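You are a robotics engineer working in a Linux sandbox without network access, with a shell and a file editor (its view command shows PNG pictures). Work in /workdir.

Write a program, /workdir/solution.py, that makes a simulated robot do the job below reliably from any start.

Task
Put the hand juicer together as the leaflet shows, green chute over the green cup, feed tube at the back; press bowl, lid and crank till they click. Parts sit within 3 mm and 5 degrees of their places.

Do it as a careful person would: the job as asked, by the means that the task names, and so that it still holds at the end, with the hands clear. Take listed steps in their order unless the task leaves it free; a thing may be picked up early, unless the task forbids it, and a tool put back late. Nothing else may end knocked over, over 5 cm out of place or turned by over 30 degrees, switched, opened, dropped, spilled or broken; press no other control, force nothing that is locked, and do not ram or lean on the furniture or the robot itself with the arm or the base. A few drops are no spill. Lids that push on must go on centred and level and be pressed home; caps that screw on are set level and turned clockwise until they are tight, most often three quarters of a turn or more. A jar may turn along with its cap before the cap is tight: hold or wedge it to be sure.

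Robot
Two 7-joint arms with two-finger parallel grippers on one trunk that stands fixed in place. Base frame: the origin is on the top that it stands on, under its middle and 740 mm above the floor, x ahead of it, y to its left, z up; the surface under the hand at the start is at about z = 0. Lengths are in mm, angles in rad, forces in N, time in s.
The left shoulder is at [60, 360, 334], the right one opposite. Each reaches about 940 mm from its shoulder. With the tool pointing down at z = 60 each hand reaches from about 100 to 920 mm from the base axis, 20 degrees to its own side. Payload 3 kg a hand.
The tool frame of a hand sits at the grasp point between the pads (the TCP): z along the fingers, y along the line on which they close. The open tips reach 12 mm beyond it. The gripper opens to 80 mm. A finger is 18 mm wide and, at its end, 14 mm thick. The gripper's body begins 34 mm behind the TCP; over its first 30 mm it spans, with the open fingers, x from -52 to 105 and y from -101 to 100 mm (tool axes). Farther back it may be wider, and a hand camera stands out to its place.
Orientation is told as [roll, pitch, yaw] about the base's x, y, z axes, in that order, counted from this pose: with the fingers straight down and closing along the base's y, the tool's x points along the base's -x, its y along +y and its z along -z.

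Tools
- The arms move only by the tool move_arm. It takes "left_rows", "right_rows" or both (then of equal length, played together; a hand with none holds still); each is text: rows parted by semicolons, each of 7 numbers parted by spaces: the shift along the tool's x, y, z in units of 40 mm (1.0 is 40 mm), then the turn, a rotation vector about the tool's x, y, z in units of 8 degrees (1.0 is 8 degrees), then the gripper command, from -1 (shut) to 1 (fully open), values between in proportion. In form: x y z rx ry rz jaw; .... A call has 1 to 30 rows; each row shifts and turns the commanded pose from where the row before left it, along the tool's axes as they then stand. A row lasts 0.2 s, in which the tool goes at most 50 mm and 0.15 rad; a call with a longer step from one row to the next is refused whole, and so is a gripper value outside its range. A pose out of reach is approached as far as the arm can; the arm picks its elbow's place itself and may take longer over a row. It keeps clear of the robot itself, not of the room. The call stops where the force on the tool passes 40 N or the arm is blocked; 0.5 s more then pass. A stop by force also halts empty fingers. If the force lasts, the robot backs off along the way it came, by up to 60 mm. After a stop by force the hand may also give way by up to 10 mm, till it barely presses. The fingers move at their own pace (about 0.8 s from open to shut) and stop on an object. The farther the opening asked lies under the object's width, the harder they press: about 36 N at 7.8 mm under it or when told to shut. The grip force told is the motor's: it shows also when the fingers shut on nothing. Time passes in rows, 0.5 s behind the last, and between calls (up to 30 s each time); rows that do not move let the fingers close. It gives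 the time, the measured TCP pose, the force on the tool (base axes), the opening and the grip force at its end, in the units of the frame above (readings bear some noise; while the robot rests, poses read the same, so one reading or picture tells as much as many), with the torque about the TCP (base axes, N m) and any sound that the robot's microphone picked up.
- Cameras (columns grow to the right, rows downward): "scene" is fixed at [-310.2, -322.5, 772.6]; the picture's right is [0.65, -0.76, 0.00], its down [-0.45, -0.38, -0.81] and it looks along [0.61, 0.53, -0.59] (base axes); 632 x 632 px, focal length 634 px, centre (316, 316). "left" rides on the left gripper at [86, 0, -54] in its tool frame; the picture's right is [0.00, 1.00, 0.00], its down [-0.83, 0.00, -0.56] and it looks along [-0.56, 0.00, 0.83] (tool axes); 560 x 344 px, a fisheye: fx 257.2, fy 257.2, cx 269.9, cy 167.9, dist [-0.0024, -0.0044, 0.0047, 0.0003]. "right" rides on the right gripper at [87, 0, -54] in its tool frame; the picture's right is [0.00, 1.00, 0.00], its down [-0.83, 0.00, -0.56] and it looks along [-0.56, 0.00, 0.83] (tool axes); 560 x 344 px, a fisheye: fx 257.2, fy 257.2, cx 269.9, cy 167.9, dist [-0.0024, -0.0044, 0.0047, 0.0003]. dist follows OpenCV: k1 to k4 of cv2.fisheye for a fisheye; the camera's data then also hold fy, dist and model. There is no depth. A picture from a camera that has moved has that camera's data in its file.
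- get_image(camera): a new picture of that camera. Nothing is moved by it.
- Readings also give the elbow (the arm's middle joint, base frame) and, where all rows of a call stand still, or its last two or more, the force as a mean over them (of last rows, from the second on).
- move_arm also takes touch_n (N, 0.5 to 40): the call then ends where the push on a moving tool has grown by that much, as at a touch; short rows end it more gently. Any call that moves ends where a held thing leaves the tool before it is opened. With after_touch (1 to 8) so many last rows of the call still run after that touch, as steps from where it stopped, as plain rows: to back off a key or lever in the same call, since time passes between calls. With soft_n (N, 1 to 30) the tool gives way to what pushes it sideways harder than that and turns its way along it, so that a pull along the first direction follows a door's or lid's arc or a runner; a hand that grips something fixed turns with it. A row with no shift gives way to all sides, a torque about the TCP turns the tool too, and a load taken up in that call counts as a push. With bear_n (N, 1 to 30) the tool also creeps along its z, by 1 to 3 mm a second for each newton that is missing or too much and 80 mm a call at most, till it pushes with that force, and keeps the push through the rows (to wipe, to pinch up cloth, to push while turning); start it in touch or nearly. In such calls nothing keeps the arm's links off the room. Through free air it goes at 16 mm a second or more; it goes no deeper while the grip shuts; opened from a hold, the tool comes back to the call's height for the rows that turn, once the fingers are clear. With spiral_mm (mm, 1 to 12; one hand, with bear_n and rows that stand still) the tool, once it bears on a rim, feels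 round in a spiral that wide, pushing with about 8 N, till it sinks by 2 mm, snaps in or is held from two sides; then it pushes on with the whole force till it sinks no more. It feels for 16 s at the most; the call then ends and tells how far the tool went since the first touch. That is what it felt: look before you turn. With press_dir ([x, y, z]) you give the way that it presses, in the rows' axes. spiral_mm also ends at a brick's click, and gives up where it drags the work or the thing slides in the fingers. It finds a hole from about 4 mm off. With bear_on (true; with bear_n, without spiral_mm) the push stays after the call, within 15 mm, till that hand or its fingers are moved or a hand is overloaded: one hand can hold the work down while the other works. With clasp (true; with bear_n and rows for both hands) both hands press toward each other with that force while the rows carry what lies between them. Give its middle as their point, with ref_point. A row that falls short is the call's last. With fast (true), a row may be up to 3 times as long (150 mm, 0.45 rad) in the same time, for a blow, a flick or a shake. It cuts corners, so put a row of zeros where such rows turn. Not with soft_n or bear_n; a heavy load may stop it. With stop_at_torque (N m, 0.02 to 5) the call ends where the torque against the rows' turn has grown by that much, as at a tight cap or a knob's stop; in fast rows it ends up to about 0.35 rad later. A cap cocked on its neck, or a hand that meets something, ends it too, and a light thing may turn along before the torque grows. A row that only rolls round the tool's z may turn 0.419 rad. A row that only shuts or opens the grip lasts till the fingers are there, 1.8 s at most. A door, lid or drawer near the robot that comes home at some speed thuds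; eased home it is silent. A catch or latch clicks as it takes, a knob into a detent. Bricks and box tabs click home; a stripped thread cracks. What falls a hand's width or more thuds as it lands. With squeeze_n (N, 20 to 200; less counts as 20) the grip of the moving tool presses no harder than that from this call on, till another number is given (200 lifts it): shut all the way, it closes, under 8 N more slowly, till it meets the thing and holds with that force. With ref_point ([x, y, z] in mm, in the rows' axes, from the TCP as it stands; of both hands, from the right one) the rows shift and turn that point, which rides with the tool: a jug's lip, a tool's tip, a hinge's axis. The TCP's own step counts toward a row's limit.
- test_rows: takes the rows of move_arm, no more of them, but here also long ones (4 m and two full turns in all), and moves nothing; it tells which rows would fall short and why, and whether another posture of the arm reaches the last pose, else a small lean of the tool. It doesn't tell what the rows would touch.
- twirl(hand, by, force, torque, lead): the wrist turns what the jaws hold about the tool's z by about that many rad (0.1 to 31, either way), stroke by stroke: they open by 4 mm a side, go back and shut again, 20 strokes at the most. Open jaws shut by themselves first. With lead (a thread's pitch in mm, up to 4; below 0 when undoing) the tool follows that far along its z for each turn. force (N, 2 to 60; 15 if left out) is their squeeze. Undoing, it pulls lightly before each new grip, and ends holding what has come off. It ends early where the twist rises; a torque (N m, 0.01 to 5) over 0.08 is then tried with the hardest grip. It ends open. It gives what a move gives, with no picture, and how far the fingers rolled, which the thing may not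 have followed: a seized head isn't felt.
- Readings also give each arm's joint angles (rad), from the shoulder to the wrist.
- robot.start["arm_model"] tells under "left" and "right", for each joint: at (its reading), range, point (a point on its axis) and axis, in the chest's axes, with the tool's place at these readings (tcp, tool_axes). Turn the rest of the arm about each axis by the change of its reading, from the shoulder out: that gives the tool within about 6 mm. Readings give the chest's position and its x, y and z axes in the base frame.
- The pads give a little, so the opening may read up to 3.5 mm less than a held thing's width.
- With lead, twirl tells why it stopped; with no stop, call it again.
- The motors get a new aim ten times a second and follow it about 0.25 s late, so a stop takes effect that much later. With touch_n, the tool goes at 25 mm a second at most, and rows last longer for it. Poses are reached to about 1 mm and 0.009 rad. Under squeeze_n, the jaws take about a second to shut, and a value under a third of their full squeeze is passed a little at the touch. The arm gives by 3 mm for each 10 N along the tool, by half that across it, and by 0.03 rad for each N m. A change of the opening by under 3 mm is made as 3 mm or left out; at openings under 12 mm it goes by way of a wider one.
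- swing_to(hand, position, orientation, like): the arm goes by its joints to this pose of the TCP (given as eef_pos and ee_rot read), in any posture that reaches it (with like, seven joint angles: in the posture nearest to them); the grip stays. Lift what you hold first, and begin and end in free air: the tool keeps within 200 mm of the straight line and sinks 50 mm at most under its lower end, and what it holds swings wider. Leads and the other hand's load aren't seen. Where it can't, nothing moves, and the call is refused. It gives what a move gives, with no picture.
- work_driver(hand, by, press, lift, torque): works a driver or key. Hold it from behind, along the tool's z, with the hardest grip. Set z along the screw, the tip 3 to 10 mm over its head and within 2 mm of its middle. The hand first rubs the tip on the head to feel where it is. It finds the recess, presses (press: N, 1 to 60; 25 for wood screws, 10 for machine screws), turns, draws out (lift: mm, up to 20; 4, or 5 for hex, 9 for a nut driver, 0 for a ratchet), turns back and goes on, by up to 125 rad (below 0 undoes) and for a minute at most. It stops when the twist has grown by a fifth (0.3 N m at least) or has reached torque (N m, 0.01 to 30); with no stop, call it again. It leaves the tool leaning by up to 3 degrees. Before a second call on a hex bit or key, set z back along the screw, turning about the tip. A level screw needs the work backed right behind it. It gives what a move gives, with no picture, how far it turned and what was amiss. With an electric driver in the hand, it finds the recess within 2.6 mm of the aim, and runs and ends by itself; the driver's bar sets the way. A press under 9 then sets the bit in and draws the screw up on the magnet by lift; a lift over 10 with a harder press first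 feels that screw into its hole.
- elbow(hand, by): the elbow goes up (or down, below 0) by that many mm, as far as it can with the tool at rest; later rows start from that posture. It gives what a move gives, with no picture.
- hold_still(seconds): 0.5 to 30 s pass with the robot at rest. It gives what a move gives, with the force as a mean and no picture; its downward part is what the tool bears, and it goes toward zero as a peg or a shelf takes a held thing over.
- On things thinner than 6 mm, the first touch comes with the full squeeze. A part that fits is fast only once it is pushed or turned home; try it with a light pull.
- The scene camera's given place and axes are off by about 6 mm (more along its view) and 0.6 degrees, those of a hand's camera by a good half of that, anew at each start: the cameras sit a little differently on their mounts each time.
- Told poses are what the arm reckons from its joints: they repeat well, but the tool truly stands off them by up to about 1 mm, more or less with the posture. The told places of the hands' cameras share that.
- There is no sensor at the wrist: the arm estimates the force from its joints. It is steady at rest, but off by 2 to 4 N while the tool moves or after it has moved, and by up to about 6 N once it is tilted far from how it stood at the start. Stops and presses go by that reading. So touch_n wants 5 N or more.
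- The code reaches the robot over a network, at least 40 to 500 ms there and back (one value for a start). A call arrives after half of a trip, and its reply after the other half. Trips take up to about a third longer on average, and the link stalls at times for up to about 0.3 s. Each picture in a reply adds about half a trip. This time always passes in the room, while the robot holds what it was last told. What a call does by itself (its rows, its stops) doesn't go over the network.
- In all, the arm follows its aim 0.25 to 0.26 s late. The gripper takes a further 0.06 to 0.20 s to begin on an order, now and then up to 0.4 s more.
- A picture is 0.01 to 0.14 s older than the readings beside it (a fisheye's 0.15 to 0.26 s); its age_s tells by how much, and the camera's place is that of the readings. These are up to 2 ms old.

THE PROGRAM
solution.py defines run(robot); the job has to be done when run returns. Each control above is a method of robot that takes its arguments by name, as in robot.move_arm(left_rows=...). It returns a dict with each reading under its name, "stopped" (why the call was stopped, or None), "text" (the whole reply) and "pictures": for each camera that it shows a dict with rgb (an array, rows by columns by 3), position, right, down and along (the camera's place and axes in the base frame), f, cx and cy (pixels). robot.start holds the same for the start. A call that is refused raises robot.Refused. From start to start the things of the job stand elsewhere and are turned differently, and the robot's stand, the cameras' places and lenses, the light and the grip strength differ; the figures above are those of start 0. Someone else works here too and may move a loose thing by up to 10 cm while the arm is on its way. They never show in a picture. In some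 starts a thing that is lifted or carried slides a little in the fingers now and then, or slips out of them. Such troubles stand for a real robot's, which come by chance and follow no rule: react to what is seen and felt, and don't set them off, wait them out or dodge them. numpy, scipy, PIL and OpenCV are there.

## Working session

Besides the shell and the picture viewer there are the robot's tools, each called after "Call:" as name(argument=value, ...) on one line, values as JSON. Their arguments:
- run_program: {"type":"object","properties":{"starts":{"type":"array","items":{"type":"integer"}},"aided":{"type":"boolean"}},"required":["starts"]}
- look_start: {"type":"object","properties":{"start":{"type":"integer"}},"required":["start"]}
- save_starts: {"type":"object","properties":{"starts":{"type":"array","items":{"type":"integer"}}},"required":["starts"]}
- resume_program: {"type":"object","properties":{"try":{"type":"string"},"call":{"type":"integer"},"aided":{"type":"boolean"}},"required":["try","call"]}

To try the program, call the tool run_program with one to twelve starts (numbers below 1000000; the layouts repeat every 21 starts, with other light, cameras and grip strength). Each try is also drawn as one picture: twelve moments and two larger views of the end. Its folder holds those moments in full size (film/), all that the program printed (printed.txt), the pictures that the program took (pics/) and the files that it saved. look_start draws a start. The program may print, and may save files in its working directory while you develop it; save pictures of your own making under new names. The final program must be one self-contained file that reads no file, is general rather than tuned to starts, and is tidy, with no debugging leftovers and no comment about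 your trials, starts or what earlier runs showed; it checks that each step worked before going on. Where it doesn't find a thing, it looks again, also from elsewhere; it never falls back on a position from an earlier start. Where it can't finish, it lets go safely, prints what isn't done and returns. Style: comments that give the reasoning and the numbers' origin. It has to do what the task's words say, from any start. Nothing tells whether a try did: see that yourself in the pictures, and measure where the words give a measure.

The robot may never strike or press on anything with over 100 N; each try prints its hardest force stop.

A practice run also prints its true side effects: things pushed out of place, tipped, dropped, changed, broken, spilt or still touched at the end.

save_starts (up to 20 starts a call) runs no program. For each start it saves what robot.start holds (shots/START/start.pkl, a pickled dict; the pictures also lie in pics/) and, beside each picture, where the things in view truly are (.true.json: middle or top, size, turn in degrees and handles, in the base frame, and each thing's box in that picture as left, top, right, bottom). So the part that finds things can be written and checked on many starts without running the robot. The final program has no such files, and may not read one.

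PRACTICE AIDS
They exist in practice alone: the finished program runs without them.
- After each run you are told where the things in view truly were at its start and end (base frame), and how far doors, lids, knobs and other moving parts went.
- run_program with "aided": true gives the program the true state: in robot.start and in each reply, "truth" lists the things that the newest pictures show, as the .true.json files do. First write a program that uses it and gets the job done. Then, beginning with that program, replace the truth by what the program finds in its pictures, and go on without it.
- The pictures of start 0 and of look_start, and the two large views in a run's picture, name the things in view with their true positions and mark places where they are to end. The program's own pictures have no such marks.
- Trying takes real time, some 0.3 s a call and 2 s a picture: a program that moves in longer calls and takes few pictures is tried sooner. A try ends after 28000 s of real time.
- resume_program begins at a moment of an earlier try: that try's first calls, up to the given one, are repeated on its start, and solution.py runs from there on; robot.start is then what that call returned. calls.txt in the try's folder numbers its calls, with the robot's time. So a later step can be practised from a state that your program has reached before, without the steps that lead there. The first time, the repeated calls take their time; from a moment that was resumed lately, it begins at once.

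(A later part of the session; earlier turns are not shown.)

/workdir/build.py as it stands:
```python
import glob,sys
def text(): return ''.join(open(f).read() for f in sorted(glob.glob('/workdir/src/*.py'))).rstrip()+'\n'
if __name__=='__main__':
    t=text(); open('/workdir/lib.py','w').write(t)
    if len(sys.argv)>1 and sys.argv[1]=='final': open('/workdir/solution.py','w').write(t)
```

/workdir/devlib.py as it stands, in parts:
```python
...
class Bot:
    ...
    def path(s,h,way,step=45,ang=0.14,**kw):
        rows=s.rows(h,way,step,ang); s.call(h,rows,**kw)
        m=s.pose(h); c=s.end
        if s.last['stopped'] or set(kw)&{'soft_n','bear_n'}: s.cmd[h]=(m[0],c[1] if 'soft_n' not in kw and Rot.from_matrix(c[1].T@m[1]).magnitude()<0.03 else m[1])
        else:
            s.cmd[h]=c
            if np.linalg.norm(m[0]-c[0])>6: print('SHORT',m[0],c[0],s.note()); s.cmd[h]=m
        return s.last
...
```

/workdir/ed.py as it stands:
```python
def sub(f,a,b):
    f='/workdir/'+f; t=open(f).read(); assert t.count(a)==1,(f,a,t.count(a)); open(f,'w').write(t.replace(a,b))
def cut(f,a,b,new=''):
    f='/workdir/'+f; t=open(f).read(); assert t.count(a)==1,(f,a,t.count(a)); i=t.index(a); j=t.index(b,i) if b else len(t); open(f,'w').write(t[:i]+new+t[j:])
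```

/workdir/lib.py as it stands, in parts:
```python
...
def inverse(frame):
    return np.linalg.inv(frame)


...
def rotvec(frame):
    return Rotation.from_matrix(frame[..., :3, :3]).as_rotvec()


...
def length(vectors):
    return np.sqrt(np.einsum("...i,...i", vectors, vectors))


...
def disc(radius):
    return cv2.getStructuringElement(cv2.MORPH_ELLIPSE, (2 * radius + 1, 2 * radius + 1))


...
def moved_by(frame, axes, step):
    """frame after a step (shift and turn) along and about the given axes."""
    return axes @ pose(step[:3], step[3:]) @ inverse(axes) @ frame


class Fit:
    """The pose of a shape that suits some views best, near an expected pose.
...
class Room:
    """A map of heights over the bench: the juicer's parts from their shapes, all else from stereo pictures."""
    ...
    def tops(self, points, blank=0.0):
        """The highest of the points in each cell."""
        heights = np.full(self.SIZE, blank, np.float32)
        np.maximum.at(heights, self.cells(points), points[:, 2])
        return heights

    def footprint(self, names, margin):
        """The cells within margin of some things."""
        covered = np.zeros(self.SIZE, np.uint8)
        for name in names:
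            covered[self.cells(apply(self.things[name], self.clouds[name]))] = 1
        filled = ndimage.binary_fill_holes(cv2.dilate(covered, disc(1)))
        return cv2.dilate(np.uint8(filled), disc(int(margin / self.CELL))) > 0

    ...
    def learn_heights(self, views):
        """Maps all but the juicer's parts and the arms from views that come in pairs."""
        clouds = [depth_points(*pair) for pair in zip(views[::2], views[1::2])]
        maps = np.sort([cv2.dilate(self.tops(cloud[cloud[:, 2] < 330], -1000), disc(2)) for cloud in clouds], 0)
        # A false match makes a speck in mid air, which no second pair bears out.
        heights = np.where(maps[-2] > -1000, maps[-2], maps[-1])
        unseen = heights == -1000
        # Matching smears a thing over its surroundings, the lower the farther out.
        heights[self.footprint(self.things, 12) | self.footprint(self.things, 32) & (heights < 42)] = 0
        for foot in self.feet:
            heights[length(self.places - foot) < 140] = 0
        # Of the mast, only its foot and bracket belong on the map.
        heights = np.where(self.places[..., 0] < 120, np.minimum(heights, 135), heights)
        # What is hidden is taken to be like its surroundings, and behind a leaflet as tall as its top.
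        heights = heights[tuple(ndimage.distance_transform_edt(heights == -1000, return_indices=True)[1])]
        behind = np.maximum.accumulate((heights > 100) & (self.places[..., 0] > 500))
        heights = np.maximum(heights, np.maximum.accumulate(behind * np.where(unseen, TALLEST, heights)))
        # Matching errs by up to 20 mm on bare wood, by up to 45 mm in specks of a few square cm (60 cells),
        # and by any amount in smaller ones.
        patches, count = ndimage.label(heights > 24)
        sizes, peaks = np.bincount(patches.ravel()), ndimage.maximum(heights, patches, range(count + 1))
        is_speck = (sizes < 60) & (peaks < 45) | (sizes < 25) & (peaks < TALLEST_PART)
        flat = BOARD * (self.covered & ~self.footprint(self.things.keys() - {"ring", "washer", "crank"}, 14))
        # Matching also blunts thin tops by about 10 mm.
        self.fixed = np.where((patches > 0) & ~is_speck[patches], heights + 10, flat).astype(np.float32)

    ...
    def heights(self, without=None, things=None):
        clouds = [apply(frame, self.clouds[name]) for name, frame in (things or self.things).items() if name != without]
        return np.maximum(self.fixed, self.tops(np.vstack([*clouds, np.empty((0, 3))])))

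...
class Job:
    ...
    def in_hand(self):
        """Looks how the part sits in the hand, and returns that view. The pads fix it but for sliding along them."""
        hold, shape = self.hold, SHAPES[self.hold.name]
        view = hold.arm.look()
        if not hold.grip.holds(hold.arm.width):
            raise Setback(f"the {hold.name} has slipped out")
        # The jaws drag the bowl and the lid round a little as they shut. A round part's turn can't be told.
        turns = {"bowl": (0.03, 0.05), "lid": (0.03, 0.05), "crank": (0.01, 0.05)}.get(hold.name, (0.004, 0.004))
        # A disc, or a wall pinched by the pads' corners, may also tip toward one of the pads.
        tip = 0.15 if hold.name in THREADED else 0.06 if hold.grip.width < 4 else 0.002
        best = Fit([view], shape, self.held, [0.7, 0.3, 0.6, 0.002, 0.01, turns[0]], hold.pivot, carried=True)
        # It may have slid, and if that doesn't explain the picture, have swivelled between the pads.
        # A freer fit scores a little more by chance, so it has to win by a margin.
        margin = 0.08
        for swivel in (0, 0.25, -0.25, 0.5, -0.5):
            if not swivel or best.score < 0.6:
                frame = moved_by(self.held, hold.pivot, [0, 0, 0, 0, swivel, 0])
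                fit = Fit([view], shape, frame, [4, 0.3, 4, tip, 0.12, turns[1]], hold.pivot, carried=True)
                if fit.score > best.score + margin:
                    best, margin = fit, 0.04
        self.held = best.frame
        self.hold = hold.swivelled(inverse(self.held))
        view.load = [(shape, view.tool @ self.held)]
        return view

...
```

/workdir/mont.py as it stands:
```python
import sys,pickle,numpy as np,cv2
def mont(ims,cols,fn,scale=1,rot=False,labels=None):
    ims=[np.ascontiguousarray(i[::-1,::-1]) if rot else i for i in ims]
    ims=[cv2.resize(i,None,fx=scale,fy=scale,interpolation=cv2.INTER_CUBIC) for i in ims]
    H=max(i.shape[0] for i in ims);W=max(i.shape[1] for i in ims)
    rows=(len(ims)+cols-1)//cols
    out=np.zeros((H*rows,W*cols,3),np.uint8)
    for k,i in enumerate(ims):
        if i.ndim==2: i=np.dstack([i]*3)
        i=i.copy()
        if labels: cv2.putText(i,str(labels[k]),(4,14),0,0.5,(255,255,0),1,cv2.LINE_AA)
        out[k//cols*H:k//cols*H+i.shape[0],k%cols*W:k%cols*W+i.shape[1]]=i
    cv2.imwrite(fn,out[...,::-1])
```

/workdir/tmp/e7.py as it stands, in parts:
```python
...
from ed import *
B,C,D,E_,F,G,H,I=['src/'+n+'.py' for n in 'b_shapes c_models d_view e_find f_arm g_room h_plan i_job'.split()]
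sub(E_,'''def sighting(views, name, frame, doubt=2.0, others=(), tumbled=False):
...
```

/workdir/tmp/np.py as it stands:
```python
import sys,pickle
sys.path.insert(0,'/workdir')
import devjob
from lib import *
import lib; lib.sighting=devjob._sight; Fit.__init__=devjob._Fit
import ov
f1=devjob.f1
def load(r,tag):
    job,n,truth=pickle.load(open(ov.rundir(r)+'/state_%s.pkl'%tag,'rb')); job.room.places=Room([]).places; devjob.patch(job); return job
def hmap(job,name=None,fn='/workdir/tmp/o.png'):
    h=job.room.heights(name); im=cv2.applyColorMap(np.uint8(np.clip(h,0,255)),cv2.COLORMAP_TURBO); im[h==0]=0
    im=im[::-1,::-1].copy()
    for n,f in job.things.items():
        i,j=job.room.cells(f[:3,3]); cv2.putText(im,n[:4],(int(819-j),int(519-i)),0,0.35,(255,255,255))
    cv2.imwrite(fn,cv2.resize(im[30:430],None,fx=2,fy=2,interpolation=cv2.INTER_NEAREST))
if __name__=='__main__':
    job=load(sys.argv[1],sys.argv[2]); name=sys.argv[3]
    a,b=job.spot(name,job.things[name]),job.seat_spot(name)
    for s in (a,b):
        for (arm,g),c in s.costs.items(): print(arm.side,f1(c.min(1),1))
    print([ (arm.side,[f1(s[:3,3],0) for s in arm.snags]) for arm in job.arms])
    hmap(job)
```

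```bash
cd /workdir/tmp && cat > tl2.py <<'E'
from np import *
import glob
R=Room([])
for f in sorted(glob.glob('cl_*.pkl'),key=lambda f:int(f[3:-4])%21):
    clouds,R.things,R.covered,R.feet,fixed=pickle.load(open(f,'rb'))
    maps=np.sort([cv2.dilate(R.tops(c[c[:,2]<330],-1000),disc(2)) for c in clouds],0)
    h=np.where(maps[-2]>-1000,maps[-2],maps[-1])
    h[R.footprint(R.things,12)]=0
    for foot in R.feet: h[length(R.places-foot)<140]=0
    lab,n=ndimage.label((h>100)&(R.places[...,0]>120))
    out=[]
    for k in range(1,n+1):
        m=lab==k; p=R.places[m]
        out.append((m.sum(),'%d@(%.0f,%.0f) w%.0f z%.0f s%.1f'%(m.sum(),*p.mean(0)[:2],np.ptp(p[:,1]),h[m].max(),(maps[-2][m]>-1000).mean())))
    print(f[3:-4],int(f[3:-4])%21,' | '.join(o[1] for o in sorted(out,reverse=True)))
E
python3 tl2.py
```

```text
126 0 6886@(631,140) w440 z213 s0.7 | 6183@(633,-424) w388 z234 s0.3 | 224@(410,687) w24 z150 s0.9 | 209@(617,826) w34 z131 s0.0 | 131@(347,-450) w26 z127 s1.0 | 31@(341,-472) w14 z114 s0.0 | 25@(657,-51) w8 z303 s0.0 | 13@(449,699) w4 z121 s0.0 | 1@(441,689) w0 z137 s1.0
210 0 6411@(631,-419) w388 z232 s0.3 | 5985@(625,155) w446 z214 s0.8 | 212@(616,832) w34 z140 s0.0 | 156@(410,686) w16 z154 s1.0 | 143@(348,-450) w30 z128 s1.0 | 47@(653,-55) w12 z301 s0.0 | 34@(604,796) w14 z102 s0.0 | 24@(450,698) w12 z135 s0.0 | 1@(443,689) w0 z131 s0.0
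105 0 5968@(630,-425) w386 z229 s0.3 | 4925@(626,105) w350 z216 s0.7 | 1186@(626,361) w100 z207 s0.4 | 308@(618,826) w60 z143 s0.0 | 237@(344,-457) w52 z125 s0.7 | 216@(408,688) w22 z153 s0.9 | 24@(452,698) w14 z131 s0.0 | 21@(655,-55) w8 z302 s0.0 | 5@(359,-361) w4 z101 s1.0 | 4@(615,-226) w2 z153 s0.0 | 2@(349,-462) w2 z114 s0.5 | 1@(597,-243) w0 z101 s1.0 | 1@(595,357) w0 z121 s0.0 | 1@(461,679) w0 z128 s0.0 | 1@(459,675) w0 z128 s0.0
85 1 7126@(634,38) w434 z269 s0.8 | 4064@(629,-495) w272 z237 s0.1 | 363@(420,587) w34 z146 s0.9 | 245@(619,828) w38 z141 s0.0 | 180@(352,-552) w58 z116 s0.9 | 22@(607,788) w10 z103 s0.0 | 1@(353,-523) w0 z111 s0.0
107 2 9838@(649,-51) w448 z267 s0.6 | 4180@(632,-493) w274 z218 s0.1 | 413@(610,823) w74 z141 s0.0 | 228@(430,592) w28 z151 s0.9 | 172@(349,-556) w54 z121 s1.0 | 80@(389,586) w22 z146 s1.0 | 45@(752,-218) w18 z212 s0.0 | 12@(374,593) w8 z108 s1.0 | 2@(647,190) w2 z146 s0.0 | 2@(400,579) w0 z150 s0.0 | 1@(457,589) w0 z121 s0.0 | 1@(401,595) w0 z143 s1.0 | 1@(379,595) w0 z106 s1.0
86 2 8855@(643,-45) w458 z269 s0.7 | 3893@(629,-497) w260 z231 s0.1 | 629@(612,819) w88 z149 s0.0 | 348@(419,588) w28 z153 s0.8 | 63@(353,-537) w24 z115 s0.7 | 63@(295,-558) w20 z289 s0.0 | 4@(596,-387) w4 z103 s1.0 | 2@(638,-387) w0 z117 s0.0 | 1@(641,-383) w0 z116 s0.0 | 1@(595,-411) w0 z100 s0.0 | 1@(351,-569) w0 z113 s0.0
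213 3 6162@(632,89) w436 z269 s0.8 | 4409@(632,-490) w272 z235 s0.2 | 333@(616,808) w64 z126 s0.0 | 198@(439,591) w30 z147 s0.7 | 101@(394,585) w20 z147 s1.0 | 84@(350,-548) w28 z117 s0.9 | 22@(322,-595) w8 z286 s0.0 | 1@(599,213) w0 z105 s0.0
87 3 5955@(631,97) w434 z269 s0.8 | 4025@(628,-488) w264 z231 s0.1 | 378@(801,-245) w50 z150 s0.0 | 279@(607,808) w62 z121 s0.0 | 187@(406,588) w22 z152 s1.0 | 105@(448,593) w28 z141 s0.8 | 96@(821,-209) w28 z166 s0.0 | 92@(349,-548) w28 z117 s1.0 | 36@(351,-576) w18 z108 s0.0 | 2@(586,309) w0 z105 s0.0 | 1@(357,-587) w0 z100 s0.0
109 4 5977@(618,133) w436 z219 s0.7 | 3497@(630,-503) w224 z227 s0.1 | 479@(617,822) w84 z147 s0.0 | 439@(624,-370) w52 z154 s0.7 | 379@(416,587) w32 z146 s1.0 | 17@(647,367) w8 z197 s1.0 | 1@(629,-399) w0 z122 s0.0 | 1@(617,-395) w0 z124 s0.0 | 1@(591,-431) w0 z100 s0.0
214 4 6098@(617,141) w440 z211 s0.8 | 3988@(628,-494) w266 z235 s0.1 | 292@(421,590) w30 z150 s0.8 | 222@(608,809) w50 z114 s0.0 | 69@(350,-547) w18 z117 s1.0 | 67@(323,-614) w14 z267 s0.0 | 36@(353,-575) w16 z105 s1.0 | 11@(350,-524) w12 z107 s0.0 | 2@(357,-530) w2 z106 s0.0 | 2@(334,-561) w0 z101 s0.0 | 1@(359,-533) w0 z100 s0.0 | 1@(357,-535) w0 z101 s0.0 | 1@(343,-555) w0 z102 s0.0
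131 5 7097@(637,25) w450 z268 s0.7 | 3689@(629,-506) w216 z232 s0.1 | 322@(620,-371) w38 z145 s0.6 | 205@(406,587) w22 z149 s1.0 | 201@(619,823) w32 z131 s0.0 | 85@(451,594) w24 z136 s0.7 | 16@(349,-581) w8 z100 s0.0 | 1@(653,-165) w0 z119 s1.0 | 1@(603,-401) w0 z116 s0.0 | 1@(379,591) w0 z113 s1.0 | 1@(377,587) w0 z113 s1.0
215 5 7122@(637,27) w440 z270 s0.7 | 4050@(631,-496) w262 z235 s0.1 | 411@(607,820) w62 z132 s0.0 | 252@(407,587) w26 z149 s1.0 | 82@(448,589) w20 z145 s0.9 | 52@(349,-548) w20 z120 s1.0 | 14@(352,-579) w12 z103 s0.0
89 5 7196@(638,22) w434 z269 s0.7 | 4249@(627,-490) w276 z224 s0.1 | 196@(406,588) w32 z150 s0.4 | 186@(604,812) w44 z111 s0.0 | 99@(450,588) w26 z147 s0.9 | 90@(352,-574) w40 z124 s0.7 | 75@(772,-235) w28 z196 s0.0 | 56@(350,-540) w16 z122 s1.0 | 39@(732,-114) w14 z268 s0.0 | 19@(359,-524) w14 z128 s0.0 | 12@(740,-179) w4 z237 s0.0 | 2@(461,594) w2 z111 s0.0 | 2@(457,606) w2 z111 s0.0 | 1@(459,603) w0 z111 s0.0 | 1@(339,-555) w0 z103 s0.0
132 6 8589@(638,-237) w438 z273 s0.5 | 5646@(621,360) w434 z212 s0.7 | 501@(187,-585) w62 z219 s0.0 | 379@(261,-599) w48 z238 s0.0 | 220@(748,-592) w56 z157 s0.0 | 162@(345,-249) w40 z134 s1.0 | 104@(760,90) w20 z139 s0.0 | 61@(742,-274) w18 z175 s0.0 | 39@(726,-283) w12 z173 s0.0 | 34@(600,-41) w14 z115 s1.0 | 32@(626,-404) w14 z163 s0.0 | 10@(367,-279) w4 z141 s0.0 | 1@(613,-35) w0 z114 s1.0
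111 6 8006@(633,-234) w444 z277 s0.5 | 5508@(619,373) w436 z214 s0.7 | 1767@(216,-594) w64 z242 s0.0 | 448@(752,-601) w42 z146 s0.0 | 132@(345,-250) w36 z132 s1.0 | 127@(645,-581) w24 z104 s0.0 | 98@(698,-598) w22 z122 s0.0 | 82@(661,-616) w10 z119 s0.0 | 63@(691,-221) w22 z225 s0.0 | 35@(718,-617) w6 z106 s0.0 | 28@(608,-42) w10 z104 s1.0 | 17@(637,-355) w8 z129 s0.0 | 7@(339,-320) w6 z104 s1.0 | 5@(294,-559) w4 z225 s0.0 | 1@(369,-279) w0 z147 s0.0
216 6 8116@(638,-230) w440 z271 s0.5 | 5350@(622,365) w436 z215 s0.7 | 544@(180,-587) w78 z197 s0.0 | 405@(749,-606) w32 z141 s0.0 | 154@(347,-255) w40 z130 s0.9 | 147@(640,-517) w42 z161 s0.0 | 89@(740,95) w14 z146 s0.0 | 61@(716,-601) w22 z128 s0.0 | 40@(701,-585) w16 z132 s0.0 | 28@(209,-584) w10 z104 s0.0 | 24@(597,-617) w4 z144 s0.0 | 21@(620,-617) w4 z134 s0.0 | 4@(570,133) w0 z176 s1.0 | 4@(366,-272) w4 z143 s0.0 | 1@(599,-385) w0 z100 s1.0
175 7 7098@(629,32) w448 z270 s0.7 | 4267@(626,-492) w270 z220 s0.1 | 429@(616,819) w84 z140 s0.0 | 314@(417,589) w28 z151 s1.0 | 99@(347,-549) w40 z127 s0.8 | 17@(683,-537) w8 z206 s0.0 | 1@(701,-125) w0 z267 s0.0
217 7 6927@(631,34) w430 z268 s0.7 | 3970@(629,-489) w278 z224 s0.1 | 258@(352,-554) w68 z122 s0.8 | 193@(405,588) w28 z148 s1.0 | 169@(616,825) w34 z120 s0.0 | 24@(456,598) w10 z101 s0.3 | 1@(607,-355) w0 z109 s0.0 | 1@(449,557) w0 z116 s0.0 | 1@(335,-559) w0 z101 s0.0
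176 8 7584@(632,24) w440 z269 s0.7 | 4194@(629,-490) w272 z231 s0.1 | 201@(407,585) w26 z176 s0.9 | 180@(621,826) w36 z136 s0.0 | 57@(200,521) w14 z240 s0.0 | 18@(594,-339) w12 z105 s0.0 | 14@(776,-222) w8 z203 s0.0 | 11@(352,-535) w8 z120 s0.0 | 3@(583,-413) w4 z107 s0.0 | 1@(581,-417) w0 z107 s0.0 | 1@(391,599) w0 z117 s1.0
113 8 7790@(635,27) w440 z271 s0.7 | 3812@(628,-495) w268 z239 s0.1 | 330@(421,588) w28 z154 s0.9 | 253@(611,825) w44 z132 s0.0 | 116@(790,-230) w30 z187 s0.0 | 76@(714,-268) w18 z150 s0.0 | 76@(351,-545) w24 z112 s1.0 | 17@(601,783) w8 z100 s0.0 | 12@(598,-390) w8 z106 s1.0 | 2@(689,-256) w2 z159 s0.0 | 2@(457,598) w2 z128 s0.0 | 1@(621,-387) w0 z114 s0.0
218 8 7650@(633,27) w440 z272 s0.7 | 3971@(629,-494) w264 z237 s0.1 | 949@(616,802) w108 z151 s0.0 | 281@(420,586) w24 z151 s1.0 | 203@(798,-176) w34 z218 s0.0 | 120@(785,-268) w30 z169 s0.0 | 73@(783,-225) w20 z202 s0.0 | 52@(723,-90) w14 z272 s0.0 | 17@(627,-351) w8 z149 s0.0 | 16@(434,558) w6 z159 s0.0
92 8 7703@(633,26) w442 z271 s0.7 | 4172@(626,-490) w266 z240 s0.2 | 521@(610,812) w88 z135 s0.0 | 284@(420,589) w30 z149 s0.7 | 94@(720,-267) w26 z129 s0.0 | 65@(350,-550) w22 z113 s1.0 | 48@(718,-191) w16 z103 s0.0 | 24@(680,68) w10 z211 s0.0 | 2@(633,-350) w2 z127 s0.0 | 1@(631,-347) w0 z116 s0.0
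114 9 7120@(634,32) w442 z269 s0.7 | 3904@(627,-491) w270 z237 s0.2 | 364@(419,591) w38 z149 s0.9 | 301@(609,823) w50 z129 s0.0 | 182@(787,-245) w44 z185 s0.0 | 67@(349,-550) w20 z116 s1.0 | 39@(315,-616) w8 z268 s0.0 | 22@(301,-608) w10 z278 s0.0 | 14@(764,-178) w8 z226 s0.0 | 5@(349,-573) w4 z116 s0.0 | 1@(759,-171) w0 z226 s0.0
219 9 7316@(633,35) w442 z268 s0.7 | 4198@(630,-492) w262 z239 s0.2 | 364@(421,589) w34 z148 s0.9 | 199@(613,826) w40 z121 s0.0 | 100@(351,-542) w28 z117 s0.9 | 75@(771,-231) w28 z190 s0.0 | 24@(595,281) w12 z128 s0.0 | 23@(350,-569) w12 z110 s0.0
135 9 7474@(640,30) w442 z268 s0.7 | 4080@(631,-496) w266 z235 s0.1 | 480@(616,825) w78 z143 s0.0 | 332@(420,591) w36 z147 s0.9 | 63@(778,-252) w20 z175 s0.0 | 50@(348,-544) w16 z121 s1.0 | 22@(677,-64) w10 z222 s0.0 | 15@(747,-122) w8 z262 s0.0 | 11@(352,-570) w8 z108 s0.0 | 1@(589,-561) w0 z103 s0.0
93 9 7419@(634,34) w440 z268 s0.7 | 4172@(628,-495) w268 z226 s0.1 | 433@(618,815) w74 z140 s0.0 | 207@(403,586) w24 z148 s1.0 | 105@(354,-532) w38 z122 s0.5 | 71@(447,592) w22 z140 s0.8 | 20@(270,-617) w4 z243 s0.0 | 8@(349,-565) w8 z120 s0.0
157 10 7334@(631,-329) w442 z254 s0.4 | 6803@(623,259) w438 z219 s0.8 | 353@(614,817) w58 z135 s0.0 | 255@(744,-177) w40 z228 s0.0 | 151@(348,-350) w28 z127 s1.0 | 71@(241,-617) w4 z182 s0.0 | 66@(453,802) w22 z110 s0.0 | 2@(343,-368) w2 z112 s0.0 | 1@(345,-365) w0 z116 s0.0
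220 10 8276@(639,-336) w450 z266 s0.4 | 6410@(626,257) w452 z218 s0.8 | 563@(613,826) w60 z155 s0.0 | 136@(349,-350) w30 z126 s1.0 | 51@(677,-87) w12 z302 s0.0 | 44@(160,-617) w4 z195 s0.0 | 38@(529,556) w18 z257 s0.0 | 35@(251,-617) w4 z244 s0.0 | 4@(341,-328) w2 z121 s0.0 | 2@(459,792) w2 z110 s0.0 | 1@(621,-131) w0 z142 s0.0 | 1@(335,-351) w0 z105 s0.0 | 1@(333,-347) w0 z105 s0.0
136 10 7800@(634,-333) w440 z254 s0.4 | 6734@(623,258) w444 z223 s0.8 | 245@(770,-179) w46 z217 s0.0 | 236@(615,820) w42 z125 s0.0 | 139@(770,-215) w28 z206 s0.0 | 118@(450,796) w22 z140 s0.0 | 118@(348,-350) w26 z126 s1.0 | 23@(163,-617) w4 z158 s0.0 | 5@(626,-126) w2 z152 s0.0 | 1@(591,-425) w0 z100 s0.0 | 1@(591,-419) w0 z100 s0.0 | 1@(589,217) w0 z103 s0.0
221 11 5787@(635,105) w424 z202 s0.7 | 4598@(631,-490) w272 z219 s0.1 | 304@(420,589) w26 z147 s0.8 | 228@(346,-555) w70 z121 s0.8 | 204@(617,824) w34 z132 s0.0 | 51@(699,-418) w16 z106 s0.0
159 12 7127@(629,51) w440 z272 s0.7 | 3907@(624,-487) w276 z228 s0.1 | 170@(614,824) w38 z119 s0.0 | 155@(349,-556) w56 z121 s0.8 | 96@(417,590) w16 z149 s0.6 | 82@(391,585) w16 z141 s1.0 | 78@(446,589) w18 z145 s1.0 | 1@(623,-401) w0 z122 s0.0 | 1@(621,-399) w0 z123 s0.0 | 1@(591,-597) w0 z100 s1.0
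180 12 6965@(631,43) w432 z268 s0.7 | 4484@(633,-489) w274 z220 s0.1 | 339@(417,588) w24 z147 s0.8 | 319@(617,835) w50 z142 s0.0 | 158@(348,-557) w46 z119 s1.0 | 24@(604,798) w10 z100 s0.0 | 22@(457,600) w10 z135 s0.0 | 2@(338,-557) w0 z122 s0.0 | 1@(595,-345) w0 z101 s0.0
222 12 7476@(630,50) w456 z273 s0.7 | 4123@(626,-493) w278 z228 s0.1 | 520@(616,808) w90 z140 s0.0 | 201@(404,586) w28 z147 s1.0 | 162@(139,657) w26 z194 s0.0 | 145@(443,593) w24 z148 s0.6 | 118@(206,737) w36 z298 s0.0 | 117@(200,801) w18 z278 s0.0 | 56@(197,695) w30 z302 s0.0 | 2@(450,559) w0 z129 s0.0 | 2@(347,-536) w2 z125 s0.0 | 1@(593,-125) w0 z100 s1.0 | 1@(589,-403) w0 z117 s0.0
181 13 6182@(631,82) w450 z271 s0.8 | 4221@(630,-488) w272 z230 s0.1 | 338@(680,381) w50 z138 s0.0 | 174@(613,824) w26 z136 s0.0 | 117@(399,586) w20 z150 s0.7 | 65@(351,-545) w22 z119 s1.0 | 55@(450,584) w18 z151 s1.0 | 33@(353,-574) w12 z107 s1.0 | 29@(277,-617) w4 z246 s0.0 | 23@(548,535) w10 z255 s0.0 | 17@(723,-379) w8 z100 s0.0 | 1@(353,-565) w0 z115 s0.0
160 13 6365@(632,83) w434 z269 s0.7 | 4036@(632,-494) w258 z238 s0.1 | 373@(608,812) w70 z129 s0.0 | 210@(403,587) w22 z155 s0.8 | 101@(318,-598) w30 z278 s0.0 | 56@(350,-544) w20 z117 s1.0 | 46@(597,761) w16 z101 s0.0 | 22@(350,-524) w16 z105 s0.6 | 2@(335,-558) w2 z104 s0.0 | 1@(615,-95) w0 z119 s0.0 | 1@(607,-349) w0 z126 s0.0 | 1@(605,-351) w0 z125 s0.0 | 1@(601,273) w0 z116 s0.0
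223 13 6196@(631,79) w438 z274 s0.8 | 3572@(624,-500) w270 z239 s0.1 | 429@(612,807) w72 z130 s0.0 | 298@(423,588) w34 z151 s0.7 | 39@(352,-527) w16 z131 s0.0 | 27@(316,-615) w10 z266 s0.0 | 17@(303,-615) w8 z270 s0.0 | 15@(585,-394) w10 z119 s0.0 | 6@(590,298) w2 z108 s0.0 | 6@(335,-556) w2 z101 s0.0 | 1@(583,-415) w0 z107 s0.0 | 1@(359,-521) w0 z130 s0.0
182 14 7374@(625,40) w422 z268 s0.7 | 4307@(631,-488) w264 z235 s0.2 | 506@(616,816) w90 z146 s0.0 | 217@(407,586) w22 z152 s0.9 | 149@(350,-558) w46 z116 s0.9 | 65@(446,589) w16 z146 s0.9 | 28@(628,-349) w12 z150 s0.1 | 4@(394,598) w2 z100 s1.0 | 4@(354,-534) w2 z110 s0.0 | 2@(447,626) w2 z123 s0.0 | 2@(397,602) w2 z100 s1.0 | 2@(395,606) w2 z100 s1.0 | 2@(350,-531) w0 z110 s0.0
183 15 6755@(623,61) w446 z266 s0.8 | 4058@(632,-493) w270 z231 s0.1 | 225@(403,588) w22 z150 s0.8 | 182@(609,827) w40 z121 s0.0 | 180@(349,-552) w56 z117 s0.9 | 102@(447,593) w22 z135 s0.8
164 17 6802@(628,52) w440 z273 s0.8 | 3877@(625,-493) w268 z236 s0.1 | 315@(416,590) w32 z147 s0.9 | 302@(618,827) w48 z133 s0.0 | 5@(336,-610) w6 z102 s0.0
144 18 7386@(627,25) w444 z272 s0.7 | 3988@(622,-495) w264 z235 s0.1 | 415@(608,817) w58 z132 s0.0 | 233@(408,587) w24 z151 s0.8 | 36@(598,770) w14 z103 s0.0 | 32@(646,-369) w8 z106 s0.0 | 22@(591,-396) w10 z101 s1.0 | 14@(352,-531) w4 z128 s0.0 | 11@(435,559) w4 z159 s0.0 | 5@(333,-560) w2 z108 s0.0 | 2@(586,-407) w0 z116 s0.0
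165 18 7449@(629,30) w446 z268 s0.7 | 4005@(629,-494) w262 z225 s0.1 | 276@(419,588) w22 z151 s0.8 | 164@(350,-553) w50 z116 s0.8 | 34@(606,806) w14 z100 s0.0 | 25@(628,-346) w10 z152 s0.0 | 17@(691,-407) w8 z101 s0.0 | 1@(599,387) w0 z105 s0.0
167 20 5706@(625,116) w430 z204 s0.8 | 4265@(628,-487) w270 z241 s0.2 | 321@(423,589) w32 z148 s0.8 | 300@(615,810) w60 z121 s0.0 | 145@(349,-554) w44 z127 s0.9 | 19@(352,-520) w10 z101 s0.0 | 2@(401,596) w2 z135 s1.0
```

```bash
cd /workdir && cp -r src tmp/src_043 && cat > tmp/e8.py <<'E'
import sys; sys.path.insert(0,'/workdir')
from ed import *
B,C,D,E_,F,G,H,I=['src/'+n+'.py' for n in 'b_shapes c_models d_view e_find f_arm g_room h_plan i_job'.split()]
sub(G,'''        heights = np.where(maps[-2] > -1000, maps[-2], maps[-1])
        unseen''','''        heights = np.where(maps[-2] > -1000, maps[-2], maps[-1])
        # Where only one pair has sight, a tall patch has to cover 8 square cm (200 cells) to be believed.
        patches = ndimage.label(heights > 100)[0]
        heights[np.bincount(patches.ravel(), np.where(maps[-2] > -1000, 200, 1).ravel())[patches] < 200] = -1000
        unseen''')
cut(I,'''        # It may have slid, and if that doesn't explain''','''        self.held = best.frame''','''
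        def merit(fit):
            """Edges in the background fit a thin part by chance, the more often the farther it is moved."""
            move = inverse(self.held @ inverse(fit.frame) @ hold.pivot) @ hold.pivot
            return fit.score - 0.2 * length(rotvec(move)) - 0.006 * length(move[:3, 3])

        # It may have slid, and if that doesn't explain the picture, have swivelled between the pads.
        # A freer fit scores a little more by chance, so it has to win by a margin.
        margin = 0.06
        for swivel in (0, 0.25, -0.25, 0.5, -0.5):
            if not swivel or best.score < 0.6:
                frame = moved_by(self.held, hold.pivot, [0, 0, 0, 0, swivel, 0])
                fit = Fit([view], shape, frame, [4, 0.3, 4, tip, 0.12, turns[1]], hold.pivot, carried=True)
                if merit(fit) > merit(best) + margin:
                    best, margin = fit, 0.02
''')
sub(I,"inverse(self.held @ inverse(fit.frame) @ hold.pivot) @ hold.pivot","inverse(hold.pivot) @ fit.frame @ inverse(self.held) @ hold.pivot")
E
python3 tmp/e8.py && python3 build.py && cd tmp && cat > tl3.py <<'E'
from np import *
import glob,lib
from mont import mont
R=Room([]); ims=[]
def pic(h):
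    im=cv2.applyColorMap(np.uint8(np.clip(h,0,255)),cv2.COLORMAP_TURBO); im[h==0]=0
    return im[::-1,::-1,::-1][30:430].copy()
for s in sys.argv[1:]:
    clouds,R.things,R.covered,R.feet,fixed=pickle.load(open('cl_%s.pkl'%s,'rb'))
    it=iter(clouds); lib.depth_points=lambda a,b: next(it)
    R.learn_heights([0]*18)
    ims+=[pic(fixed),pic(R.fixed)]
mont(ims,2,'/workdir/tmp/o.png',1)
E
python3 tl3.py 220 210 222 216; python3 ih.py | tail -40
```

```text
030 86 washer [71] was 1 now 1 0:0.25(1,0) 1:0.56(1,18) err 0.1 -0.8 -1.3
030 87 crank [31] was 1 now 2 0:0.50(1,0) 1:0.59(2,8) 2:0.59(2,1) err 0.9 0.9 -1.2
030 87 crank [32] was 1 now 0 0:0.47(2,1) 1:0.55(3,7) err 0.4 -0.1 2.8
034 132 auger [61] was 0 now 1 0:0.51(1,1) 1:0.59(3,1) err -0.3 2.9 -0.3
034 132 washer [65] was 2 now 2 0:0.21(0,0) 1:0.28(5,15) 2:0.39(2,18) err 0.7 0.3 -4.3
034 132 crank [90] was 1 now 2 0:0.35(1,0) 1:0.46(9,2) 2:0.46(10,0) err -0.3 -1.7 2.7
034 135 sieve [30] was 1 now 0 0:0.59(1,0) 1:0.67(4,2) err -3.6 -1.7 0.5
035 159 auger [58] was 0 now 2 0:0.51(1,1) 1:0.58(4,0) 2:0.59(4,0) err -0.9 0.1 1.9
035 159 crank [95] was 2 now 2 0:0.42(1,0) 1:0.51(5,3) 2:0.59(4,13) err -0.1 -2.2 -2.0
035 160 crank [100] was 1 now 0 0:0.58(2,1) 1:0.67(3,6) err -1.4 -3.9 -13.1
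035 165 washer [68] was 5 now 0 0:0.26(1,0) 1:0.33(4,1) 5:0.35(8,38) err 1.7 -7.8 -3.1
035 165 washer [70] was 2 now 0 0:0.30(1,0) 1:0.36(5,5) 2:0.42(3,32) err 1.5 -8.9 -3.8
036 182 crank [79] was 0 now 3 0:0.31(1,0) 1:0.39(8,3) 3:0.39(1,5) err -2.5 -9.7 -0.2
036 182 crank [80] was 1 now 2 0:0.18(1,0) 1:0.51(15,2) 2:0.52(13,1) err 1.2 -0.2 0.8
037 176 crank [3] was 1 now 3 0:0.43(3,0) 1:0.52(7,3) 3:0.53(7,4) err 1.3 0.2 1.2
040 176 sieve [14] was 1 now 1 0:0.54(0,1) 1:0.63(5,0) err -2.6 -2.6 -0.9
042 213 clear [20] was 1 now 1 0:0.21(1,0) 1:0.42(15,3) err 0.0 -0.8 -0.2
042 213 crank [79] was 1 now 1 0:0.26(1,1) 1:0.58(2,13) err 1.7 -0.2 0.5
042 214 ring [35] was 0 now 1 0:0.69(1,0) 1:0.76(1,2) err -0.8 0.1 0.6
043 218 crank [82] was 1 now 1 0:0.39(2,1) 1:0.54(9,1) err -1.8 -1.1 3.0
043 219 crank [89] was 1 now 0 0:0.48(1,1) 1:0.57(6,2) err 4.1 -0.7 3.2
043 223 ring [36] was 0 now 1 0:0.63(0,0) 1:0.70(1,2) err 0.1 1.5 1.0
043 223 washer [62] was 4 now 1 0:0.24(1,0) 1:0.52(3,10) 4:0.66(11,40) err -1.2 -9.1 -7.8
```

View /workdir/tmp/o.png

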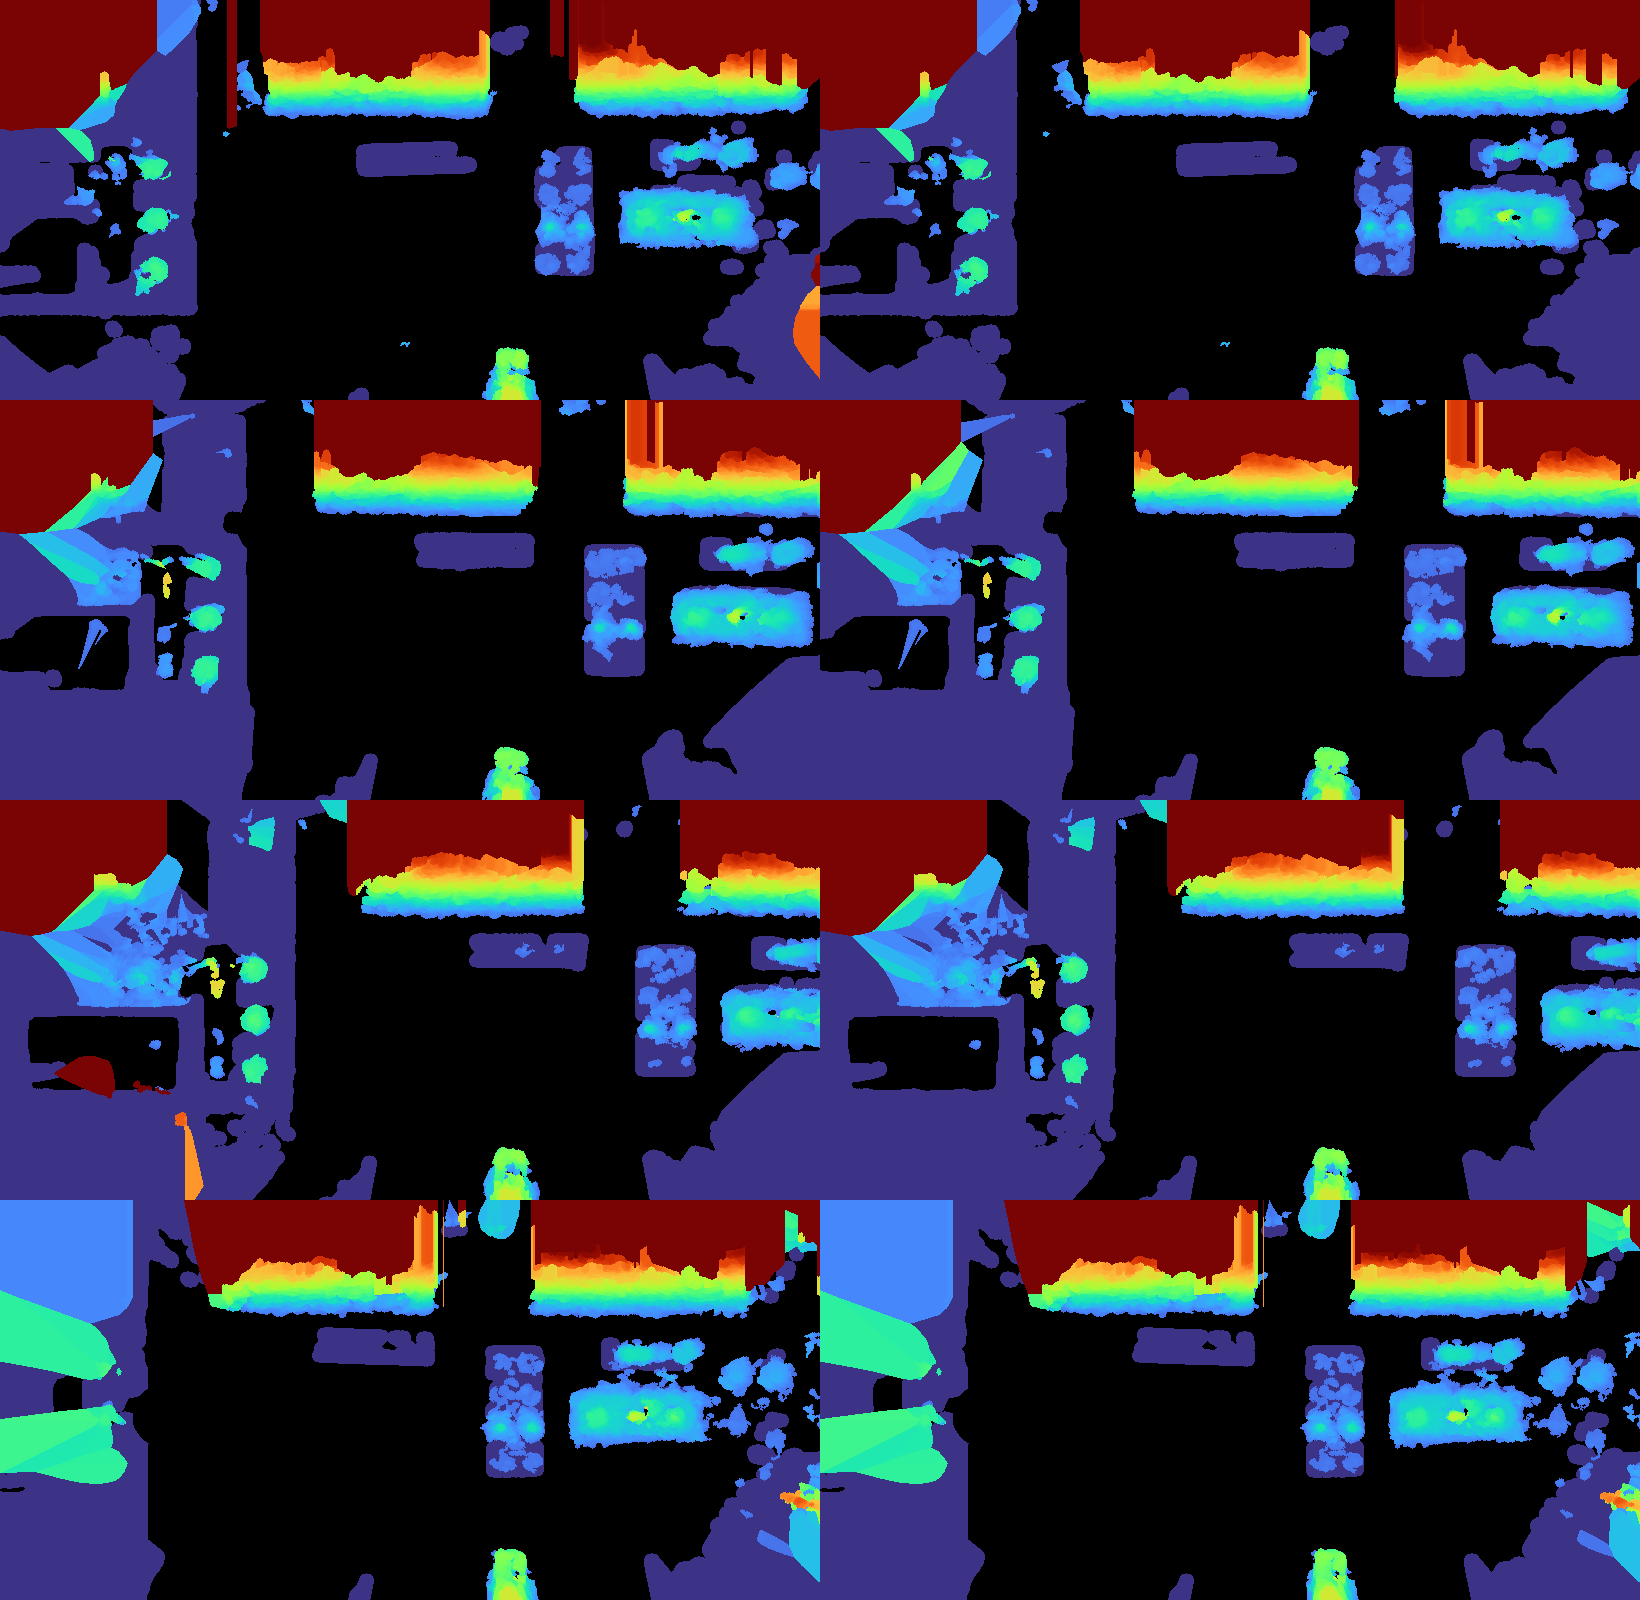

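```bash
cd /workdir && python3 sm.py 43 2>/dev/null | awk '/start223/,0' | cut -c1-220 | sed -n 1,200p | grep -n "" | sed -n 30,130p
```

```text
(no output)
```

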